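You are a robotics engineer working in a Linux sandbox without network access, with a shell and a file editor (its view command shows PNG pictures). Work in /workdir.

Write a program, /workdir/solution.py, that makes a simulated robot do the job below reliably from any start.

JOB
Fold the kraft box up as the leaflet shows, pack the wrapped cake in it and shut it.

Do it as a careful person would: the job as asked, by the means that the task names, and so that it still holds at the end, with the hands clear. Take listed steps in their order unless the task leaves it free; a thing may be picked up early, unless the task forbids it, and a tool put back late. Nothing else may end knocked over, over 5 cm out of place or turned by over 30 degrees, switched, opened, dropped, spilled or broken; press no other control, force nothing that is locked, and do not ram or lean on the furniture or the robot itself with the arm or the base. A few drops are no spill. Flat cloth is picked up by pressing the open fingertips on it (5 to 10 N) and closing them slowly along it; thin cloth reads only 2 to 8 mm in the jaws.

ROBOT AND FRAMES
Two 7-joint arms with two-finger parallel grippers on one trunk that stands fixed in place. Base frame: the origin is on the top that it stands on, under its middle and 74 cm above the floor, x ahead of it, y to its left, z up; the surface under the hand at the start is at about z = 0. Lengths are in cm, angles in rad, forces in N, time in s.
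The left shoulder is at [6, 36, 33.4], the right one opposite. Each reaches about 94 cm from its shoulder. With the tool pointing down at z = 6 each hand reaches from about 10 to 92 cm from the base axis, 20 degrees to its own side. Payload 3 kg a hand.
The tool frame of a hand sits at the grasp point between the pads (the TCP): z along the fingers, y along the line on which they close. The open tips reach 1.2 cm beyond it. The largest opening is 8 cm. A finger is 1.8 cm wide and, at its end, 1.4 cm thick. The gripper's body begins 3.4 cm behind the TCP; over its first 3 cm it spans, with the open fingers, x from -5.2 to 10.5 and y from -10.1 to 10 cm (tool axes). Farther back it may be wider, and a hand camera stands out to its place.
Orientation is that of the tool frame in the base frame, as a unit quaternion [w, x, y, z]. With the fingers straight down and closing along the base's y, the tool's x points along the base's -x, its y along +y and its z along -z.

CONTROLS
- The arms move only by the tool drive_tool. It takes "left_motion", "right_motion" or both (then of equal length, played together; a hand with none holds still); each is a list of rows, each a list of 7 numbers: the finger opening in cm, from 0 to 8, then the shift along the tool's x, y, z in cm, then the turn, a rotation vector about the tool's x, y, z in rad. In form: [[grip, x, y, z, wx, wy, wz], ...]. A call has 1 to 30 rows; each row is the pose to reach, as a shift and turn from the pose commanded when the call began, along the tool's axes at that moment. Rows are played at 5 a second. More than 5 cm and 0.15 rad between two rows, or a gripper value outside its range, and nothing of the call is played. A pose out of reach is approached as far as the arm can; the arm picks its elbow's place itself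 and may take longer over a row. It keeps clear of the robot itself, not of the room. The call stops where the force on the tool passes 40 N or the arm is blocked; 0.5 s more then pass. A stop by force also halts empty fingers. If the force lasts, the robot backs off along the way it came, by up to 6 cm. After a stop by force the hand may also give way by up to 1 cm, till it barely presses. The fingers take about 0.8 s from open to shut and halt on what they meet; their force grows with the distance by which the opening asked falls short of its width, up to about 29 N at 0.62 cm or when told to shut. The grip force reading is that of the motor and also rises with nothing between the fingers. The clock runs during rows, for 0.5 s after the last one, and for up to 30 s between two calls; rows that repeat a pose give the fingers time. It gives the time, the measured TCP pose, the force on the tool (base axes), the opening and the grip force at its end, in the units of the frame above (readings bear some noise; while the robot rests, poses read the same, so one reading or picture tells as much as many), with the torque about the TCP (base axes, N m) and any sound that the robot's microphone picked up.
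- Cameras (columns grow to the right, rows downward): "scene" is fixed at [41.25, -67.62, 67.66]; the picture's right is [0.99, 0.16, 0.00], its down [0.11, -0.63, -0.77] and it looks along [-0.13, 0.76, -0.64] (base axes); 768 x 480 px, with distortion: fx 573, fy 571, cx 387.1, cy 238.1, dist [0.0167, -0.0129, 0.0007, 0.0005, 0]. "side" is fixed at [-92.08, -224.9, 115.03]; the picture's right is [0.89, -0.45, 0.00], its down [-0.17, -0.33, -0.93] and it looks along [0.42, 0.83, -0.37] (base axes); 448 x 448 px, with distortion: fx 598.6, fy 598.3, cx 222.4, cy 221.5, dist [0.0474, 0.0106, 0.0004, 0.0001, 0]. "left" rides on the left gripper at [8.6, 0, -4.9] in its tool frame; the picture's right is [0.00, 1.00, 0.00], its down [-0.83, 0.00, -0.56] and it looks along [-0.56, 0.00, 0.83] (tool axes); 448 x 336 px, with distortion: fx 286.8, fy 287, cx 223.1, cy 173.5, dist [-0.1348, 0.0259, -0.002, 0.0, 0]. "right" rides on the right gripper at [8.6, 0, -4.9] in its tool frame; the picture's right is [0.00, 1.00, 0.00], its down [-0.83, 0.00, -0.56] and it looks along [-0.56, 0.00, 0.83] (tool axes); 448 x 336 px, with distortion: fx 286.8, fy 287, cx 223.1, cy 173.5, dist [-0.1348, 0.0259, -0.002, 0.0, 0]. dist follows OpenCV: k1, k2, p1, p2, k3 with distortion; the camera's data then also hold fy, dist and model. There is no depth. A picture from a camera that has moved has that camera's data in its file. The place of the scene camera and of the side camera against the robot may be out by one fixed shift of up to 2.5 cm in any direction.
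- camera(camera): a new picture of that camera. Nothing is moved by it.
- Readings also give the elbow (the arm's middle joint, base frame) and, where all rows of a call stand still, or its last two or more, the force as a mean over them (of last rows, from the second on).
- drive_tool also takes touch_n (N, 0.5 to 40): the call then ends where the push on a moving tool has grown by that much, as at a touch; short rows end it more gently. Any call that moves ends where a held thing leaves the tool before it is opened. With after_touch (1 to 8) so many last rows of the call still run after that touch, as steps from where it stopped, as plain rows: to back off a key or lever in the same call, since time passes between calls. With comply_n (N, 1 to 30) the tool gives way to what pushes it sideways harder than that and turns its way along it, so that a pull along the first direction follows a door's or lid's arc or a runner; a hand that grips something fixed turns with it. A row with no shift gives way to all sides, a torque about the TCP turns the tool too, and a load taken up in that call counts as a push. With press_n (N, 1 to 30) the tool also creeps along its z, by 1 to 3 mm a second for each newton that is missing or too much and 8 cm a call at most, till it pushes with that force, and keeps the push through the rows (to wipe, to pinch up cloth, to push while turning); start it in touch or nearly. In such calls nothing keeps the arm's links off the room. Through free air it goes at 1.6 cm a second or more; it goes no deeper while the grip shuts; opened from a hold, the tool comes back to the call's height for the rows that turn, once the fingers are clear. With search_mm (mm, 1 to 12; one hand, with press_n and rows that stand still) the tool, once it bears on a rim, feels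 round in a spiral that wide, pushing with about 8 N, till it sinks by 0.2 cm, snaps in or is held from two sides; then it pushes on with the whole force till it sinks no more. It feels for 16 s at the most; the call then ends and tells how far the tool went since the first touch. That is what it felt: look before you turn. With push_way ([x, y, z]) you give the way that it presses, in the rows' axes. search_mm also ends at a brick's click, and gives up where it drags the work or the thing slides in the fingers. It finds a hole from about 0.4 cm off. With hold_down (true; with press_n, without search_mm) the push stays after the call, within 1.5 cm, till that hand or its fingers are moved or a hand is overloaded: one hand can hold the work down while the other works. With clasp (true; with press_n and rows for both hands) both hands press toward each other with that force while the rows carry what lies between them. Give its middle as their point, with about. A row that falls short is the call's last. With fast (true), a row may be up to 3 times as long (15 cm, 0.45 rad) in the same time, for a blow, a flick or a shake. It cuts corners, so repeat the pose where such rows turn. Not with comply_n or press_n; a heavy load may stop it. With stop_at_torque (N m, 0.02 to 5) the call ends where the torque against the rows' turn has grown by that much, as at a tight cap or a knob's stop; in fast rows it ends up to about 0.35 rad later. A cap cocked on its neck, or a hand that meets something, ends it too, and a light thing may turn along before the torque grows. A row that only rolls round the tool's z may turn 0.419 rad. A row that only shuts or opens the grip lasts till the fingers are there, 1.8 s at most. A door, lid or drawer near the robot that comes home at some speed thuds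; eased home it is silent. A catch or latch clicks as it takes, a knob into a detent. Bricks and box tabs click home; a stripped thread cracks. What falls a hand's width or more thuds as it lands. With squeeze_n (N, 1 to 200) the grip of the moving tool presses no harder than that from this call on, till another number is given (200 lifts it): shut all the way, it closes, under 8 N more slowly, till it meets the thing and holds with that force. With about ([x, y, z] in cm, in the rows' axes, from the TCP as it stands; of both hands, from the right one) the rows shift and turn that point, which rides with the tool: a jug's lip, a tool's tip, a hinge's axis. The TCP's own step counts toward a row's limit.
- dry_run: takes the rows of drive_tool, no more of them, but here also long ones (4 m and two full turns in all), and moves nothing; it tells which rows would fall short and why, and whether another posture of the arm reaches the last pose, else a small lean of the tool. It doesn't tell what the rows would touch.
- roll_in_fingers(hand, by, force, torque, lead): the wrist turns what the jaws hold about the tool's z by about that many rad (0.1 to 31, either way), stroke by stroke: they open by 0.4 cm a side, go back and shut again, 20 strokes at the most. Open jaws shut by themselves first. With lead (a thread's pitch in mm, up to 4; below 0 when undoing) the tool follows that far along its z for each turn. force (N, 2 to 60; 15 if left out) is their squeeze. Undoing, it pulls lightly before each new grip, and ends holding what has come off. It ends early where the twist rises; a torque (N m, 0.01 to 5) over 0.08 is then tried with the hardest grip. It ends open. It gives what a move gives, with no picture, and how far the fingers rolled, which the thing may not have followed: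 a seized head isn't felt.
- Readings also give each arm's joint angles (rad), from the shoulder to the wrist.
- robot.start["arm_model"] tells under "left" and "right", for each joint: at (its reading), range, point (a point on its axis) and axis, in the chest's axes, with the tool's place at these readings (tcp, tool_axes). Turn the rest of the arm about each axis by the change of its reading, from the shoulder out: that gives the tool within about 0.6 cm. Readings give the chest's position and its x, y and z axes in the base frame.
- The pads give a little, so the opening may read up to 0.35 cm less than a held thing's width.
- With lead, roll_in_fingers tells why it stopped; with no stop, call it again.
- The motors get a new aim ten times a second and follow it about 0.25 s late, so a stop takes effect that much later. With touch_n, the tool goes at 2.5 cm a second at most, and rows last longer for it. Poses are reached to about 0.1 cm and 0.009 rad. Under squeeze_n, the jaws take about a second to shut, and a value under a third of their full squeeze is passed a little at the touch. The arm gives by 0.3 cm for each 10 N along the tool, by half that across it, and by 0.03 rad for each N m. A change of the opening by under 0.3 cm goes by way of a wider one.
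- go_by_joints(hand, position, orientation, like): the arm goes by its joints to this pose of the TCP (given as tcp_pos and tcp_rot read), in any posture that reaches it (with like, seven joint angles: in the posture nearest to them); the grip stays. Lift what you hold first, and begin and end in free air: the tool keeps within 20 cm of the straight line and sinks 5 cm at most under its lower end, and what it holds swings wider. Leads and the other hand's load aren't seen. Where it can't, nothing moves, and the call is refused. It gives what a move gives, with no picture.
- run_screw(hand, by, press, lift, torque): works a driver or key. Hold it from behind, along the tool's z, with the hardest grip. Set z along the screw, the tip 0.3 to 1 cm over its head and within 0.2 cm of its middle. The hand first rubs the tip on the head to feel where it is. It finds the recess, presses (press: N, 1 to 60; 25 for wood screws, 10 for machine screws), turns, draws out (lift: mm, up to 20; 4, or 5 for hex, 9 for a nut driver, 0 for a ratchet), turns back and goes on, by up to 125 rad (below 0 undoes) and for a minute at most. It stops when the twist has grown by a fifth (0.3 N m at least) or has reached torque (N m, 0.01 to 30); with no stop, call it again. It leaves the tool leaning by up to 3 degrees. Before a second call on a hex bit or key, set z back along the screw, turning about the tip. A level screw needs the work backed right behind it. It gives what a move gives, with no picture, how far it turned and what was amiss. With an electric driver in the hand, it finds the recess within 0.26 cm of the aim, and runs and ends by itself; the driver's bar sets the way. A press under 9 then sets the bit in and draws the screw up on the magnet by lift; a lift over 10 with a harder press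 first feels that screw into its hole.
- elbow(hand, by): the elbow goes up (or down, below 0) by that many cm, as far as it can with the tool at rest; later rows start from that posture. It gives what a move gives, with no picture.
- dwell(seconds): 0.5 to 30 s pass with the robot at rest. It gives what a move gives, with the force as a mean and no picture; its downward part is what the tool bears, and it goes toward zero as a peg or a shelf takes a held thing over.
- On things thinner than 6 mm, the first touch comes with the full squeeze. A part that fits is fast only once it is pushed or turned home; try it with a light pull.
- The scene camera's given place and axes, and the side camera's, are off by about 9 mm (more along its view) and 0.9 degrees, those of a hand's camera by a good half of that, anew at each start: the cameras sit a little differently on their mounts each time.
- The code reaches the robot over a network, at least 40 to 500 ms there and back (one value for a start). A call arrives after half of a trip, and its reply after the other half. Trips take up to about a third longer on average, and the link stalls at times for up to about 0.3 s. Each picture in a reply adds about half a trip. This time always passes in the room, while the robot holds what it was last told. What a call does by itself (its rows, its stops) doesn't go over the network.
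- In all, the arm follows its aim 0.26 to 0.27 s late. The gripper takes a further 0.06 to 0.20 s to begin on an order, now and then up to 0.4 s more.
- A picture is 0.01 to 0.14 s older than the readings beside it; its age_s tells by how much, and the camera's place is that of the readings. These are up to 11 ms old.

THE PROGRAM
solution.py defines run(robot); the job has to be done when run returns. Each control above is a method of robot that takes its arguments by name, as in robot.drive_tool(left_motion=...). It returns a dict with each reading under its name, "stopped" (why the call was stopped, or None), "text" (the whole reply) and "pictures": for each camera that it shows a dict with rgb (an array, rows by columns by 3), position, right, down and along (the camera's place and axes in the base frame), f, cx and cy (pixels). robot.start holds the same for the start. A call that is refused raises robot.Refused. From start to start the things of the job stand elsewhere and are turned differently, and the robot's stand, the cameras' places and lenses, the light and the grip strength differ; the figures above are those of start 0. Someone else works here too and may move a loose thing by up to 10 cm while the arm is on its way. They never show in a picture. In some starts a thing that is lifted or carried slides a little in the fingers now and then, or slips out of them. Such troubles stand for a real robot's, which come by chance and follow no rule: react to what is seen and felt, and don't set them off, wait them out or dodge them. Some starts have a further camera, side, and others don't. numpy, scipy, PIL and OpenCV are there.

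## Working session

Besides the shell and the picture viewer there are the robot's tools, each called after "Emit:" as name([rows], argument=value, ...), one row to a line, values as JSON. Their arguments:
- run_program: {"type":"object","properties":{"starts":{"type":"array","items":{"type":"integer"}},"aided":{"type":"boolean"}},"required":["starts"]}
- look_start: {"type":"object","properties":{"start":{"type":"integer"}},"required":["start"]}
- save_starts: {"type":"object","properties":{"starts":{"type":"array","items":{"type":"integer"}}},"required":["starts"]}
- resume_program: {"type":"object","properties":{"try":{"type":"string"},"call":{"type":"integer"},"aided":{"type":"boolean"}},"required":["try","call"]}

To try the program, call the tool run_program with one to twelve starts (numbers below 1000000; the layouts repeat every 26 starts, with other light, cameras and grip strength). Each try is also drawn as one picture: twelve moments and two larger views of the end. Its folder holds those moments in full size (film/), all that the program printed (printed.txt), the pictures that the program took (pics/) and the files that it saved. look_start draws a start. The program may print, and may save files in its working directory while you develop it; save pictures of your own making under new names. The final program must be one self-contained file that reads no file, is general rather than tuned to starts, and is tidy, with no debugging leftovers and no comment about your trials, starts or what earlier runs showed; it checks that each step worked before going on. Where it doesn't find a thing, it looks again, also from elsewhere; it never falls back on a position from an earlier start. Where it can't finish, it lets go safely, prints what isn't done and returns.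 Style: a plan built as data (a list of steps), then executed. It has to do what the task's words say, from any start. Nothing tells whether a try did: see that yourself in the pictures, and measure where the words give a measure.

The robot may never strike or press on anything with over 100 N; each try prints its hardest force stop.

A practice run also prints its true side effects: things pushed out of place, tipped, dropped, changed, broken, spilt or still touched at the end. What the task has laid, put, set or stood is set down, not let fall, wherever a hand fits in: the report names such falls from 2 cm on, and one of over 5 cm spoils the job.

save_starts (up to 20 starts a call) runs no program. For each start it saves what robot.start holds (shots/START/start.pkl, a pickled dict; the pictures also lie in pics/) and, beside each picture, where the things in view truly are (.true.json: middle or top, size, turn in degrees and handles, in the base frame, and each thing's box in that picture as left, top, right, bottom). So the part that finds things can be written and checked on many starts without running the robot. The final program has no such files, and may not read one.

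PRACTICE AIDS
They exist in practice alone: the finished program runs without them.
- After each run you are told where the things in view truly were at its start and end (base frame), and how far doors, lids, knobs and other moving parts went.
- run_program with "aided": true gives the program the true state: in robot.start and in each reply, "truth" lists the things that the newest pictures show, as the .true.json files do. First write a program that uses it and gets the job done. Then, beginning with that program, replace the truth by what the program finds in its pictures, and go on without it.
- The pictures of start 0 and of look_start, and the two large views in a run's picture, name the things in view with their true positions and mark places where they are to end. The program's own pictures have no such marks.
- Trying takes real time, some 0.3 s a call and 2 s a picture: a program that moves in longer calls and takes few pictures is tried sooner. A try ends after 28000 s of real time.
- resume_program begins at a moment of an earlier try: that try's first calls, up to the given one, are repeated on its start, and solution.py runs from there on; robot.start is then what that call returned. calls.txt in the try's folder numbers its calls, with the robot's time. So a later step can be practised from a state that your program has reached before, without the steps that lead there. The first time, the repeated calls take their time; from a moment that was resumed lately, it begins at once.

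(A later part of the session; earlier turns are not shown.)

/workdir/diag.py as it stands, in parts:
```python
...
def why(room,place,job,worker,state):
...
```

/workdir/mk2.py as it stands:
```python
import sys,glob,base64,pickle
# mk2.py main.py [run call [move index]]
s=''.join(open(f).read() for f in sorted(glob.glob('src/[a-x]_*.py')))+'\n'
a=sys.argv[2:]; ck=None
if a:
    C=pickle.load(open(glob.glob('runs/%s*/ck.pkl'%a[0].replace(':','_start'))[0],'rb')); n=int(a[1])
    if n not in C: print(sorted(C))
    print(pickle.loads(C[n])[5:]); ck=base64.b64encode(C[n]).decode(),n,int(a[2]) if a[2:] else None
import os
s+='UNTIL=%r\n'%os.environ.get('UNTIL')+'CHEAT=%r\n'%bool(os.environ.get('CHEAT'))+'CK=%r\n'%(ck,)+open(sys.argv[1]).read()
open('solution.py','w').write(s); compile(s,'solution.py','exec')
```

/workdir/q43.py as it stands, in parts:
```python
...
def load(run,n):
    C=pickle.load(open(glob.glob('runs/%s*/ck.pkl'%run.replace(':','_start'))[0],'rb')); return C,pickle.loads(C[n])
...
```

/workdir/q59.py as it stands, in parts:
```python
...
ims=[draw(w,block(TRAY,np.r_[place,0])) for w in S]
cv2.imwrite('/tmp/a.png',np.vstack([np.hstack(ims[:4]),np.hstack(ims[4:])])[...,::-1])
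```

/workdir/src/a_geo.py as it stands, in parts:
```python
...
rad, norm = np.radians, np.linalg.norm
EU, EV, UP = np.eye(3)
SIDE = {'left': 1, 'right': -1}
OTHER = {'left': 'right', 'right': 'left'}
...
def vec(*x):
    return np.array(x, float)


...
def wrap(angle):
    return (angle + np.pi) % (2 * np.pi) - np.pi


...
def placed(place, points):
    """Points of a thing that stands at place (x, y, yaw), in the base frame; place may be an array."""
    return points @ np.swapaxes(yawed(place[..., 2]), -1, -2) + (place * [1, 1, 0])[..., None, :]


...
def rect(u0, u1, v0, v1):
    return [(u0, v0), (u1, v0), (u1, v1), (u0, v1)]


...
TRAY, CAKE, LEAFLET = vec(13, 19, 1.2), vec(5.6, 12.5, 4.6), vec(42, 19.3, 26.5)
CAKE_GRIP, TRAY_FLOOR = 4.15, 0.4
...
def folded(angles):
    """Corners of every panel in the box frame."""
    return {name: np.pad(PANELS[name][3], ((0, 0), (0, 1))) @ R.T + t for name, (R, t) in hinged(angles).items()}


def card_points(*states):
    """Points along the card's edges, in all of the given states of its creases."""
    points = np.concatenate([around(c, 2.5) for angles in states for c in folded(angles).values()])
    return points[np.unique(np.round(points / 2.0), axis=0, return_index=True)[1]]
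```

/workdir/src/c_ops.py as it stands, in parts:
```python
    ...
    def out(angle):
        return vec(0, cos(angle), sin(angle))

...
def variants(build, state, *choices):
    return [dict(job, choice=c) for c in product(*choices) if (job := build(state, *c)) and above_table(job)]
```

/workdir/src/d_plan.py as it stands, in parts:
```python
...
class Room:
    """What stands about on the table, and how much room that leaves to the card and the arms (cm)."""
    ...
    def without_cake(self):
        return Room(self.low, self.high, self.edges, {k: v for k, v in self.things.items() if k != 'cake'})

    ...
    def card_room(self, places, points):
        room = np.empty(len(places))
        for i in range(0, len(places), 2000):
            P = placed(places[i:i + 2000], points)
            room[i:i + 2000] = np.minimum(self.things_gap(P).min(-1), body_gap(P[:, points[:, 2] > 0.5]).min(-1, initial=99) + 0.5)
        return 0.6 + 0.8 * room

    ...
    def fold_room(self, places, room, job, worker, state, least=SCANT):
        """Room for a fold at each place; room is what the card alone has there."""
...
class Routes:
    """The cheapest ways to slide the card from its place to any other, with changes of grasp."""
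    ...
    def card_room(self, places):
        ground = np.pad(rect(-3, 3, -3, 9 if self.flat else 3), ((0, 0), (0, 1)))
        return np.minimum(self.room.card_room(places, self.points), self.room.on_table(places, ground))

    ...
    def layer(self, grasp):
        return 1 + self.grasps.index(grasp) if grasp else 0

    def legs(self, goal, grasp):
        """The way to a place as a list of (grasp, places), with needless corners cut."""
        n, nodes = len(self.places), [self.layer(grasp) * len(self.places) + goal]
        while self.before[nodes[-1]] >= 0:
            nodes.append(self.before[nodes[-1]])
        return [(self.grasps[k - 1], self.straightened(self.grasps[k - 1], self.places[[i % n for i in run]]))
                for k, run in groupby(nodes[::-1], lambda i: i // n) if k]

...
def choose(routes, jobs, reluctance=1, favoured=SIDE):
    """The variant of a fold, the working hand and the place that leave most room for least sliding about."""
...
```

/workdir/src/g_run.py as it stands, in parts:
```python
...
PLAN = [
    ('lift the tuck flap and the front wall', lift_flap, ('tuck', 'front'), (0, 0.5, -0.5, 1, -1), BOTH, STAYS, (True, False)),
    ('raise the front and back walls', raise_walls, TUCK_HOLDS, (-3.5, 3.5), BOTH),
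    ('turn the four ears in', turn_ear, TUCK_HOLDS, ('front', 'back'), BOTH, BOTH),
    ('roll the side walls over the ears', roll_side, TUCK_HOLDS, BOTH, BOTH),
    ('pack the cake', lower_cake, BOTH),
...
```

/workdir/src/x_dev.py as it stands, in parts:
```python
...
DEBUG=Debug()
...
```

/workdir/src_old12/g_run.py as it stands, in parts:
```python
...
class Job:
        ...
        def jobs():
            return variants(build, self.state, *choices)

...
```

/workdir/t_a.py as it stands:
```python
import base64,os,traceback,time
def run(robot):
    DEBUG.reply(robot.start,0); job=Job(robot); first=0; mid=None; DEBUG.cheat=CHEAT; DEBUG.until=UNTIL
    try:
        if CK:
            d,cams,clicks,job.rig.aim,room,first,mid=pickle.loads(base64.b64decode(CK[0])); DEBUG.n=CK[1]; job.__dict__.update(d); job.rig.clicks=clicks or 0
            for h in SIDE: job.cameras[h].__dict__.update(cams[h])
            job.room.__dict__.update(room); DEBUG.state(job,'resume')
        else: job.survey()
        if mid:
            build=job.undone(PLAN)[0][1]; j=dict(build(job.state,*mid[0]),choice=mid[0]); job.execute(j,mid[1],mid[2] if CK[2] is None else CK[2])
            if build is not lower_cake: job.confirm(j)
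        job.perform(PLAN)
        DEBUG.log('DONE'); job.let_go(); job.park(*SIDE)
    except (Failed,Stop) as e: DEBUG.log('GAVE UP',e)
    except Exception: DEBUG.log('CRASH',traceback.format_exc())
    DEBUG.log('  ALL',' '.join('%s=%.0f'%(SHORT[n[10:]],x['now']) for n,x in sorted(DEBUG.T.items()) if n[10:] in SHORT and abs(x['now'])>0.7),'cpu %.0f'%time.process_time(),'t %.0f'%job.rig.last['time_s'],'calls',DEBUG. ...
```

```bash
cd /workdir; ls -d runs/*start24 runs/*start50 runs/*start76 runs/*start102 runs/*start128 2>/dev/null; cat diag.py | head -40; cat chain.py | head -40
```

```text
runs/061_start50
runs/062_start50
runs/074_start24
from feas import *
def why(room,place,job,worker,state):
    hands={'work':worker,'hold':OTHER[worker]}; P=place[None]; out={}
    def put(k,v): out[k]=min(out.get(k,99),round(float(v),1))
    pts=card_points(*job['states']); X=placed(P,pts)
    put('card/things',0.6+0.8*room.things_gap(X).min()); put('card/body',1+0.8*body_gap(X[:,pts[:,2]>0.5]).min(initial=99)); put('table',room.on_table(P,job['ground'])[0])
    for fr in key_frames(job['moves'],{'hold':grasp_way(state,job['grasp'])} if job['grasp'] else {}):
        S=dict(room.parked)
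        for r,w in fr.items():
            h=hands[r]; q,sp,s=posture(h,*posed(place,*w[:2])); S[h]=s
            m=np.minimum((q-LOWEST)*LEVER,(HIGHEST-q)*LEVER)
            put(r+(' q%d'%(m.argmin()+1) if m.min()<sp+1e-6 else ' swing'),sp)
            b=(body_gap(s,SIDE[h])-RADII)[:-2]; put(r+' body%d'%b.argmin(),b.min()); put(r+' things',(room.things_gap(s)-RADII).min())
        put('arms',arm_gap(S['left'],S['right'],RADII+SWAY))
    return {k:v for k,v in sorted(out.items(),key=lambda x:x[1]) if v<min(out.values())+1.2}
def draw(room,place,state,name,extra=()):
    im=np.full((700,900,3),255,np.uint8); px=lambda P:np.c_[450-5*np.atleast_2d(P)[:,1],420-5*np.atleast_2d(P)[:,0]].astype(np.int32)
    for s in (1,-1): cv2.circle(im,tuple(map(int,px(vec(6,36*s))[0])),46,(0,0,0))
    cv2.circle(im,(450,420),27,(0,0,0))
    for e in room.edges: cv2.line(im,(0,420-5*e),(900,420-5*e),(150,150,150))
    for pl_,sz,c in ((room.tray,TRAY,(0,150,0)),(room.leaflet,LEAFLET,(200,0,0))):
        cv2.polylines(im,[px(placed(pl_,np.pad(rect(-sz[0]/2,sz[0]/2,-sz[1]/2,sz[1]/2),((0,0),(0,1)))))],True,c)
    for p,c in ((place,(0,100,200)),*extra):
        for k in folded(state).values(): cv2.polylines(im,[px(placed(p,k))],True,c)
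    return im
if __name__=='__main__':
  ims=[]
  for s in map(int,sys.argv[1:]):
    room,place=room_of(s); state={'front':59,'tuck':63}
    G=np.stack(np.meshgrid(np.arange(-4,41,2.),np.arange(-31,31,2.),rad(np.arange(0,360,10)),indexing='ij'),-1).reshape(-1,3)
    jobs=variants(raise_walls,state,*PLAN[2][1:]); card=room.card_room(G,card_points(*jobs[0]['states'])); res=[]
    for job,w in product(jobs,SIDE):
        sp=room.fold_room(G,card,job,w,-1,state); i=sp.argmax(); res.append((sp[i],G[i],job,w))
    res.sort(key=lambda r:-r[0]); print('==',s)
    for sp,p,job,w in res[:4]: print('  %.1f'%sp,(p*[1,1,57.3]).round(),w,job['choice'],why(room,p,job,w,state))
    ims.append(draw(room,place,state,s,[(res[0][1],(0,0,255))])[100:600,100:800])
  while len(ims)%2: ims.append(0*ims[0])
  cv2.imwrite('pics/diag.png',np.vstack([np.hstack(ims[i:i+2]) for i in range(0,len(ims),2)]))
from diag import *
def nearest(r,jobs):
    out=[]
    for job,w in product(jobs,SIDE):
        g=(OTHER[w],job['grasp']) if job['grasp'] else None
        live=np.flatnonzero(np.isfinite(r.cost[r.layer(g)]))
        if len(live):
            sp=r.room.fold_room(r.places[live],r.room.card_room(r.places[live],card_points(*job['states'])),job,w,r.state,-4); i=sp.argmax(); out.append((sp[i],r.places[live[i]],job,w))
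    out.sort(key=lambda x:-x[0])
    return ''.join('\n      %.1f %s %s %s %s'%(sp,(p*[1,1,57.3]).round(),w,j['choice'],why(r.room,p,j,w,r.state)) for sp,p,j,w in out[:2])+' least %.1f card %.1f'%(r.least,r.card_room(r.places[r.start][None])[0])
N=int(sys.argv[1])
for s in map(int,sys.argv[2:]):
    room,place=room_of(s); state={}; held=None; print('==',s,place[:2],np.degrees(place[2]).round()); T=time.process_time(); takes=0
    for _,b,*ch in PLAN[:N]:
      while variants(b,state,*ch):
        r=Routes(room,place,state,held); jobs=variants(b,state,*ch); name=b.__name__
        try: job,w,legs,spare=choose(r,jobs); place=legs[-1][1][-1] if legs else place
        except Failed: print(name,'NONE',np.isfinite(r.cost[0]).sum(),nearest(r,jobs)); job=jobs[0]; state={**state,**job['after']}; held=None; continue
        takes+=sum(g!=held for g,p in legs)
        print('%-10s %-5s %s spare %.1f'%(name,w,np.r_[place[:2],np.degrees(wrap(place[2]))].round(),spare),job['choice'],[(g[0][0]+str(g[1][0])[0],len(p)) for g,p in legs],why(room,place,job,w,state) if spare<1.3 else '',flush=True)
        state={**state,**job['after']}; held=(OTHER[w],job['grasp']) if job['grasp'] else None
        if b is lower_cake: room=room.without_cake()
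    print('takes',takes,'cpu %.0f'%(time.process_time()-T))
```

View /workdir/runs/074_start24/pics/000_scene.png

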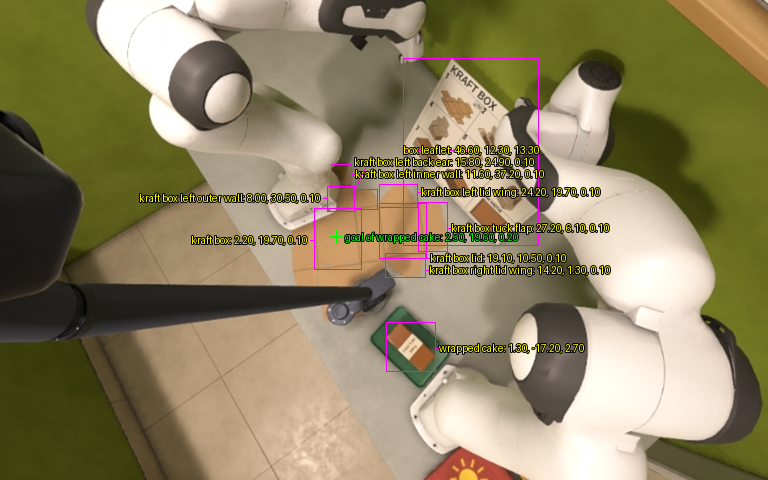

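```bash
cd /workdir; cat feas.py | head -30; cat q49.py; grep -h "^room" runs/062_start50/log.txt
```

```text
import sys,time,pickle
exec(''.join(open(f'src/{f}.py').read() for f in('a_geo','b_arm','c_ops','d_plan')))
s=open('src/g_run.py').read(); exec(s[s.index('TUCK_HOLDS ='):])
L=pickle.load(open('lay.pkl','rb'))
def pl(t): return vec(t[0][0],t[0][1],rad(t[2]))
def room_of(s):
    l=L[s]; b=pl(l['kraft box']); c=pl(l['wrapped cake'])
    if 'box leaflet' in l: lf=pl(l['box leaflet']); back=placed(lf,np.pad(rect(-21,21,-9.65,9.65),((0,0),(0,1))))[:,0].max(); e=(back-78,back); lo,hi=-85,back
    else: lf=vec(b[0]-44,b[1],rad(90)); e=(-42,{10:29,8:35,15:35,20:35}.get(s,31)); lo,hi=lf[0]-10,85
    return Room((lo,-max(67,-c[1]+16)),(hi,max(67,c[1]+16)),e,{'leaflet':(lf,LEAFLET),'tray':(c,TRAY),'cake':(c,CAKE+TRAY_FLOOR*UP)}),b
if __name__=='__main__':
  N=int(sys.argv[1])
  for s in map(int,sys.argv[2:]):
    room,place=room_of(s); state={}; held=None; print('==',s,place[:2],np.degrees(place[2]).round())
    for b,*ch in PLAN[:N]:
        t=time.time(); r=Routes(room,place,state,held); t1=time.time(); jobs=variants(b,state,*ch); name=b.__name__
        try: job,w,legs,place,spare=choose(r,jobs)
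        except Failed: print(name,'NONE',np.isfinite(r.cost[0]).sum()); job=jobs[0]; state={**state,**job['after']}; held=None; continue
        print('%-10s %-5s %s spare %.1f'%(name,w,np.r_[place[:2],np.degrees(wrap(place[2]))].round(),spare),job['choice'],[(g[0][0]+str(g[1][0])[0],*g[1][1:],len(p)) for g,p in legs],'%.0f+%.0fs'%(t1-t,time.time()-t1),flush=True)
        state={**state,**job['after']}; held=(OTHER[w],job['grasp']) if job['grasp'] else None
from q43 import *
src=open('diag.py').read(); exec(src[src.index('def why'):src.index('def draw')])
job,mid,C=mkjob('072:114',100)
print(job.place*D,job.state,job.room.things,job.room.edges)
r=Routes(job.room,job.place,job.state,None); jobs=variants(lift_flap,job.state,*PLAN[0][2:])
ok=np.isfinite(r.cost[0]); print(ok.sum(),len(ok),r.least,len(jobs),r.grasps)
P=r.places[ok]; print('yaws',np.unique((np.degrees(P[:,2])).round()), P.min(0),P.max(0))
G=r.places; out=[]
card=job.room.card_room(G,card_points(*jobs[0]['states']))
for j,w in product(jobs,SIDE):
    sp=job.room.fold_room(G,card,j,w,job.state,-1.5)
    i=sp.argmax(); k=np.where(ok,sp,-9).argmax(); out.append((sp[k] if ok[k] else -9,G[k],sp[i],G[i],j,w))
for key in (0,2):
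  out.sort(key=lambda x:-x[key])
  for o in out[:4]: print('%.1f'%o[key],(o[key+1]*D).round(),o[5],o[4]['choice'],why(job.room,o[key+1],o[4],o[5],job.state))
room [ -85. -102.] [ 58. 105.] [-20.  58.] {'leaflet': [46.6, 12.8, -86.3], 'tray': [1.5, -17.1, 11.8], 'cake': [1.5, -17.1, 11.8], 0: [4.0, -55.5, 0.0]}
```

```bash
cd /workdir; cat > q66.py <<'E'
from q43 import *
src=open('diag.py').read(); exec(src[src.index('def why'):src.index('def draw')])
room=Room((-85,-102),(58,105),[-20,58],{'leaflet':(vec(46.6,12.8,rad(-86.3)),LEAFLET),'tray':(vec(1.5,-17.1,rad(11.8)),TRAY),'cake':(vec(1.5,-17.1,rad(11.8)),CAKE+TRAY_FLOOR*UP)})
L=pickle.load(open('lay.pkl','rb')); t=L[24]['kraft box']; place=vec(t[0][0],t[0][1],rad(t[2]))
def drawp(room,items):
    im=np.full((640,760,3),255,np.uint8); px=lambda P:np.c_[380-7*np.atleast_2d(P)[:,1],450-7*np.atleast_2d(P)[:,0]].astype(np.int32)
    for s in (1,-1): cv2.circle(im,tuple(map(int,px(vec(6,36*s))[0])),65,(0,0,0)); cv2.circle(im,tuple(map(int,px(vec(-1,36*s))[0])),65,(0,0,0))
    cv2.circle(im,(380,453),39,(0,0,0))
    for e in room.edges: cv2.line(im,(0,int(450-7*e)),(900,int(450-7*e)),(150,150,150))
    for k,(p,sz) in room.things.items(): cv2.polylines(im,[px(placed(p,np.pad(rect(-sz[0]/2,sz[0]/2,-sz[1]/2,sz[1]/2),((0,0),(0,1)))))],True,(0,150,0))
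    for p,state,c in items:
        for k in folded(state).values(): cv2.polylines(im,[px(placed(p,k))],True,c)
    return im
if __name__=='__main__':
  print(place*D)
  state={}; r=Routes(room,place,state,None); jobs=variants(lift_flap,state,*PLAN[0][2:])
  ok=np.isfinite(r.cost[0]); P=r.places[ok]; print(ok.sum(),len(ok),r.least,len(jobs),P.min(0),P.max(0))
  G=r.places; out=[]
  for j,w in product(jobs,SIDE):
    card=room.card_room(G,card_points(*j['states']))
    sp=room.fold_room(G,card,j,w,state,-3)
    i=sp.argmax(); k=np.where(ok,sp,-9).argmax(); out.append((sp[k] if ok[k] else -9,G[k],sp[i],G[i],j,w))
  for name in ('tuck','front'):
   for key in (0,2):
    out.sort(key=lambda x:-x[key])
    for o in [o for o in out if o[4]['choice'][0]==name][:3]: print('%.1f'%o[key],(o[key+1]*D).round(),o[5],o[4]['choice'],why(room,o[key+1],o[4],o[5],state))
  im=drawp(room,[(place,{},(0,100,200))])
  for p in P: cv2.circle(im,(int(380-7*p[1]),int(450-7*p[0])),2,(255,0,0),-1)
  cv2.imwrite('/tmp/a.png',im)
E
time python3 q66.py
```

```text
[   2.2   19.7 -118. ]
48 713 0.3 696 [-3.8  11.7  -2.06] [ 6.2  29.7  -2.06]
-0.9 [  -4.   16. -118.] right ('tuck', 1, 1, (-30, 40, -1, 3.5), False) {'hold q4': -0.9, 'hold body10': -0.7}
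-1.0 [  -2.   14. -118.] right ('tuck', -0.5, -1, (0, 25, -1, 0), False) {'arms': -4.6}
-1.0 [   0.   18. -118.] right ('tuck', 0.5, -1, (0, 25, -1, 0), False) {'arms': -4.6}
-0.3 [   2.   10. -118.] right ('tuck', 1, 1, (55, 25, -1, 0), False) {'card/things': -0.3, 'hold body3': -0.1, 'arms': 0.1, 'hold body24': 0.6}
-0.3 [   2.   10. -118.] right ('tuck', 1, -1, (55, 25, -1, 0), False) {'card/things': -0.3, 'hold body3': -0.1, 'arms': -0.1, 'hold body24': 0.6}
-0.3 [   0.    6. -118.] right ('tuck', 0, 1, (55, 25, -1, 0), False) {'card/things': -0.3, 'hold body3': -0.1, 'arms': 0.1, 'hold body24': 0.5}
-2.6 [  -2.   12. -118.] left ('front', 1, -1, (30, 40, -1, -3.5), False) {'work q1': -2.6, 'hold body2': -2.2, 'arms': -1.8}
-2.6 [  -4.   16. -118.] left ('front', 0.5, -1, (30, 40, -1, -3.5), False) {'work q1': -2.6, 'card/body': -2.2, 'arms': -1.8}
-2.6 [  -4.   16. -118.] left ('front', 0.5, -1, (55, 25, 1, -3.5), False) {'arms': -2.8, 'work q1': -2.6, 'card/body': -2.2, 'hold body21': -2.2}
-0.3 [  22.  -12. -118.] left ('front', -1, -1, (0, 25, 1, 0), False) {'card/things': -0.3, 'work body24': 0.6, 'work body14': 0.7}
-0.7 [  28.  -26. -118.] left ('front', -0.5, 1, (0, 25, 1, 0), False) {'card/things': -0.7, 'card/body': -0.7, 'work body2': 0.3, 'work body3': 0.4}
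-0.7 [  28.  -26. -118.] left ('front', -0.5, -1, (0, 25, 1, 0), False) {'card/things': -0.7, 'card/body': -0.7, 'work body10': 0.3, 'work body11': 0.4}
real	1m1.180s
user	0m51.345s
sys	0m9.939s
```

View /tmp/a.png

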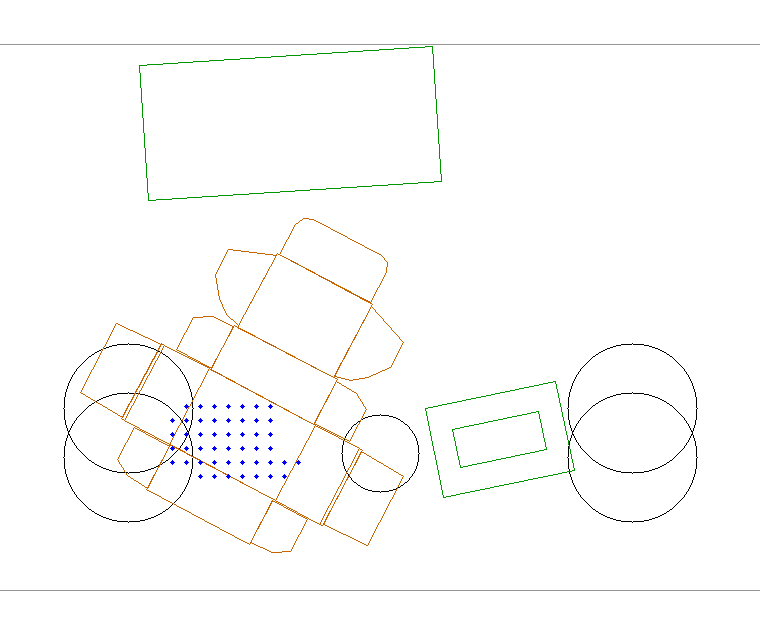

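```bash
cd /workdir; cat > q67.py <<'E'
from q66 import *
DEBUG.log=lambda *a:None
def nearest(r,jobs):
    out=[]
    for job,w in product(jobs,SIDE):
        g=(OTHER[w],job['grasp']) if job['grasp'] else None
        if g and g not in r.grasps: continue
        live=np.flatnonzero(np.isfinite(r.cost[r.layer(g)]))
        if len(live):
            sp=r.room.fold_room(r.places[live],r.room.card_room(r.places[live],card_points(*job['states'])),job,w,r.state,-2); i=sp.argmax(); out.append((sp[i],r.places[live[i]],job,w))
    out.sort(key=lambda x:-x[0])
    return ''.join('\n      %.1f %s %s %s %s'%(sp,(p*[1,1,57.3]).round(),w,j['choice'],why(r.room,p,j,w,r.state)) for sp,p,j,w in out[:2])
state={'tuck':63}; place=vec(*eval(sys.argv[1]))/D; held=None
for _,b,*ch in PLAN:
  while variants(b,state,*ch):
    r=Routes(room,place,state,held); jobs=variants(b,state,*ch); name=b.__name__
    try: job,w,legs,spare=choose(r,jobs); place=legs[-1][1][-1] if legs else place
    except Failed: print(name,'NONE',np.isfinite(r.cost[0]).sum(),nearest(r,jobs),flush=True); job=jobs[0]; state={**state,**job['after']}; held=None; continue
    print('%-10s %-5s %s spare %.1f'%(name,w,np.r_[place[:2],np.degrees(wrap(place[2]))].round(),spare),job['choice'],[(g[0][0]+str(g[1][0])[0],len(p)) for g,p in legs],why(room,place,job,w,state) if spare<1.3 else '',flush=True)
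    state={**state,**job['after']}; held=(OTHER[w],job['grasp']) if job['grasp'] else None
    if b is lower_cake: room=room.without_cake()
E
time python3 q67.py 0,16,-118
```

```text
lift_flap  right [ 4. 18. 72.] spare -0.0 ('front', -0.5, 1, (30, 40, -1, 0), False) [('lt', 52), ('lt', 8)] {'hold body11': -0.0, 'hold body2': 0.1, 'work body24': 1.1}
raise_walls NONE 548 
      -1.7 [22. 12. 72.] right ((-1, 25, -1), 3.5, -1) {'card/body': -1.7, 'arms': -1.5, 'hold body21': -1.5}
      -2.0 [ 16.  18. 102.] right ((0, 0, 1), -3.5, 1) {'hold q4': -5.9, 'arms': -4.8}
turn_ear   right [ 20.  14. 102.] spare 0.3 ((0, 0, 1), 'back', -1, 1) [('lt', 14)] {'card/body': 0.3, 'arms': 0.3, 'hold body14': 0.9, 'hold q4': 1.2}
turn_ear   right [ 20.  14. 102.] spare 0.1 ((0, 0, 1), 'front', -1, 1) [('lt', 1)] {'card/body': 0.3, 'hold body14': 0.9, 'hold q4': 1.2}
turn_ear   left  [ 32. -14. 162.] spare 1.5 ((-1, 25, -1), 'front', 1, -1) [('lt', 1), ('rf', 29), ('rt', 1)] 
turn_ear   left  [ 32. -14. 162.] spare 0.9 ((-1, 25, -1), 'back', 1, 1) [('rt', 1)] {'work body12': 0.9, 'card/things': 1.5, 'work body2': 1.7, 'hold q4': 2.0}
roll_side  right [ 14.   6. -38.] spare 1.0 ((1, 25, -1), 1, 1) [('rt', 1), ('lf', 15), ('rf', 24), ('lf', 17), ('lf', 11), ('lt', 4)] {'work things': 1.4, 'work swing': 1.6, 'hold things': 2.2, 'card/body': 2.3, 'arms': 2.3, 'card/things': 2.4}
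roll_side NONE 2154 
      1.7 [ 20. -20. 622.] left ((1, 25, 1), -1, -1) {'work q6': 1.7, 'card/body': 2.1, 'work q1': 2.8}
      1.7 [ 20. -20. 622.] left ((1, 25, -1), -1, -1) {'work q6': 1.7, 'card/body': 2.1, 'work q1': 2.8}
lower_cake left  [ 16.   4. -38.] spare 2.1 (1,) [('lf', 3)] 
fold_wing NONE 3318 
      -1.1 [ 12.   4. 672.] right ((0, 0, -1), 1, -1) {'work things': -1.1, 'work swing': -0.9, 'arms': -0.1}
      -1.6 [ 26.   6. 502.] left ((1, 25, -1), -1, -1) {'work things': -1.6}
fold_wing  left  [ 20.   4. 142.] spare 0.9 ((1, 25, -1), -1, -1) [('rf', 37), ('rt', 1)] {'hold q4': 0.9, 'card/body': 1.4, 'hold body12': 1.6, 'arms': 1.6}
shut_lid   right [  20.    4. -148.] spare 2.1 (1,) [('rt', 1), ('rf', 15)] 
real	0m54.179s
user	0m52.046s
sys	0m2.235s
```

```bash
cd /workdir; cat > mkf.py <<'E'
import glob
s=''.join(open(f).read() for f in sorted(glob.glob('src/[a-w]_*.py')))
s=''.join(l for l in s.splitlines(True) if 'DEBUG' not in l)
compile(s,'solution.py','exec'); open('final.py','w').write(s); print(len(s.splitlines()),'lines')
E
python3 mkf.py; awk 'length>125' final.py | wc -l; awk 'length>120' final.py | wc -l; awk 'length>130 {print FILENAME":"FNR": "length}' src/[a-g]_*.py | wc -l; python3 mk2.py t_a.py
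```

```text
2084 lines
32
61
13
```

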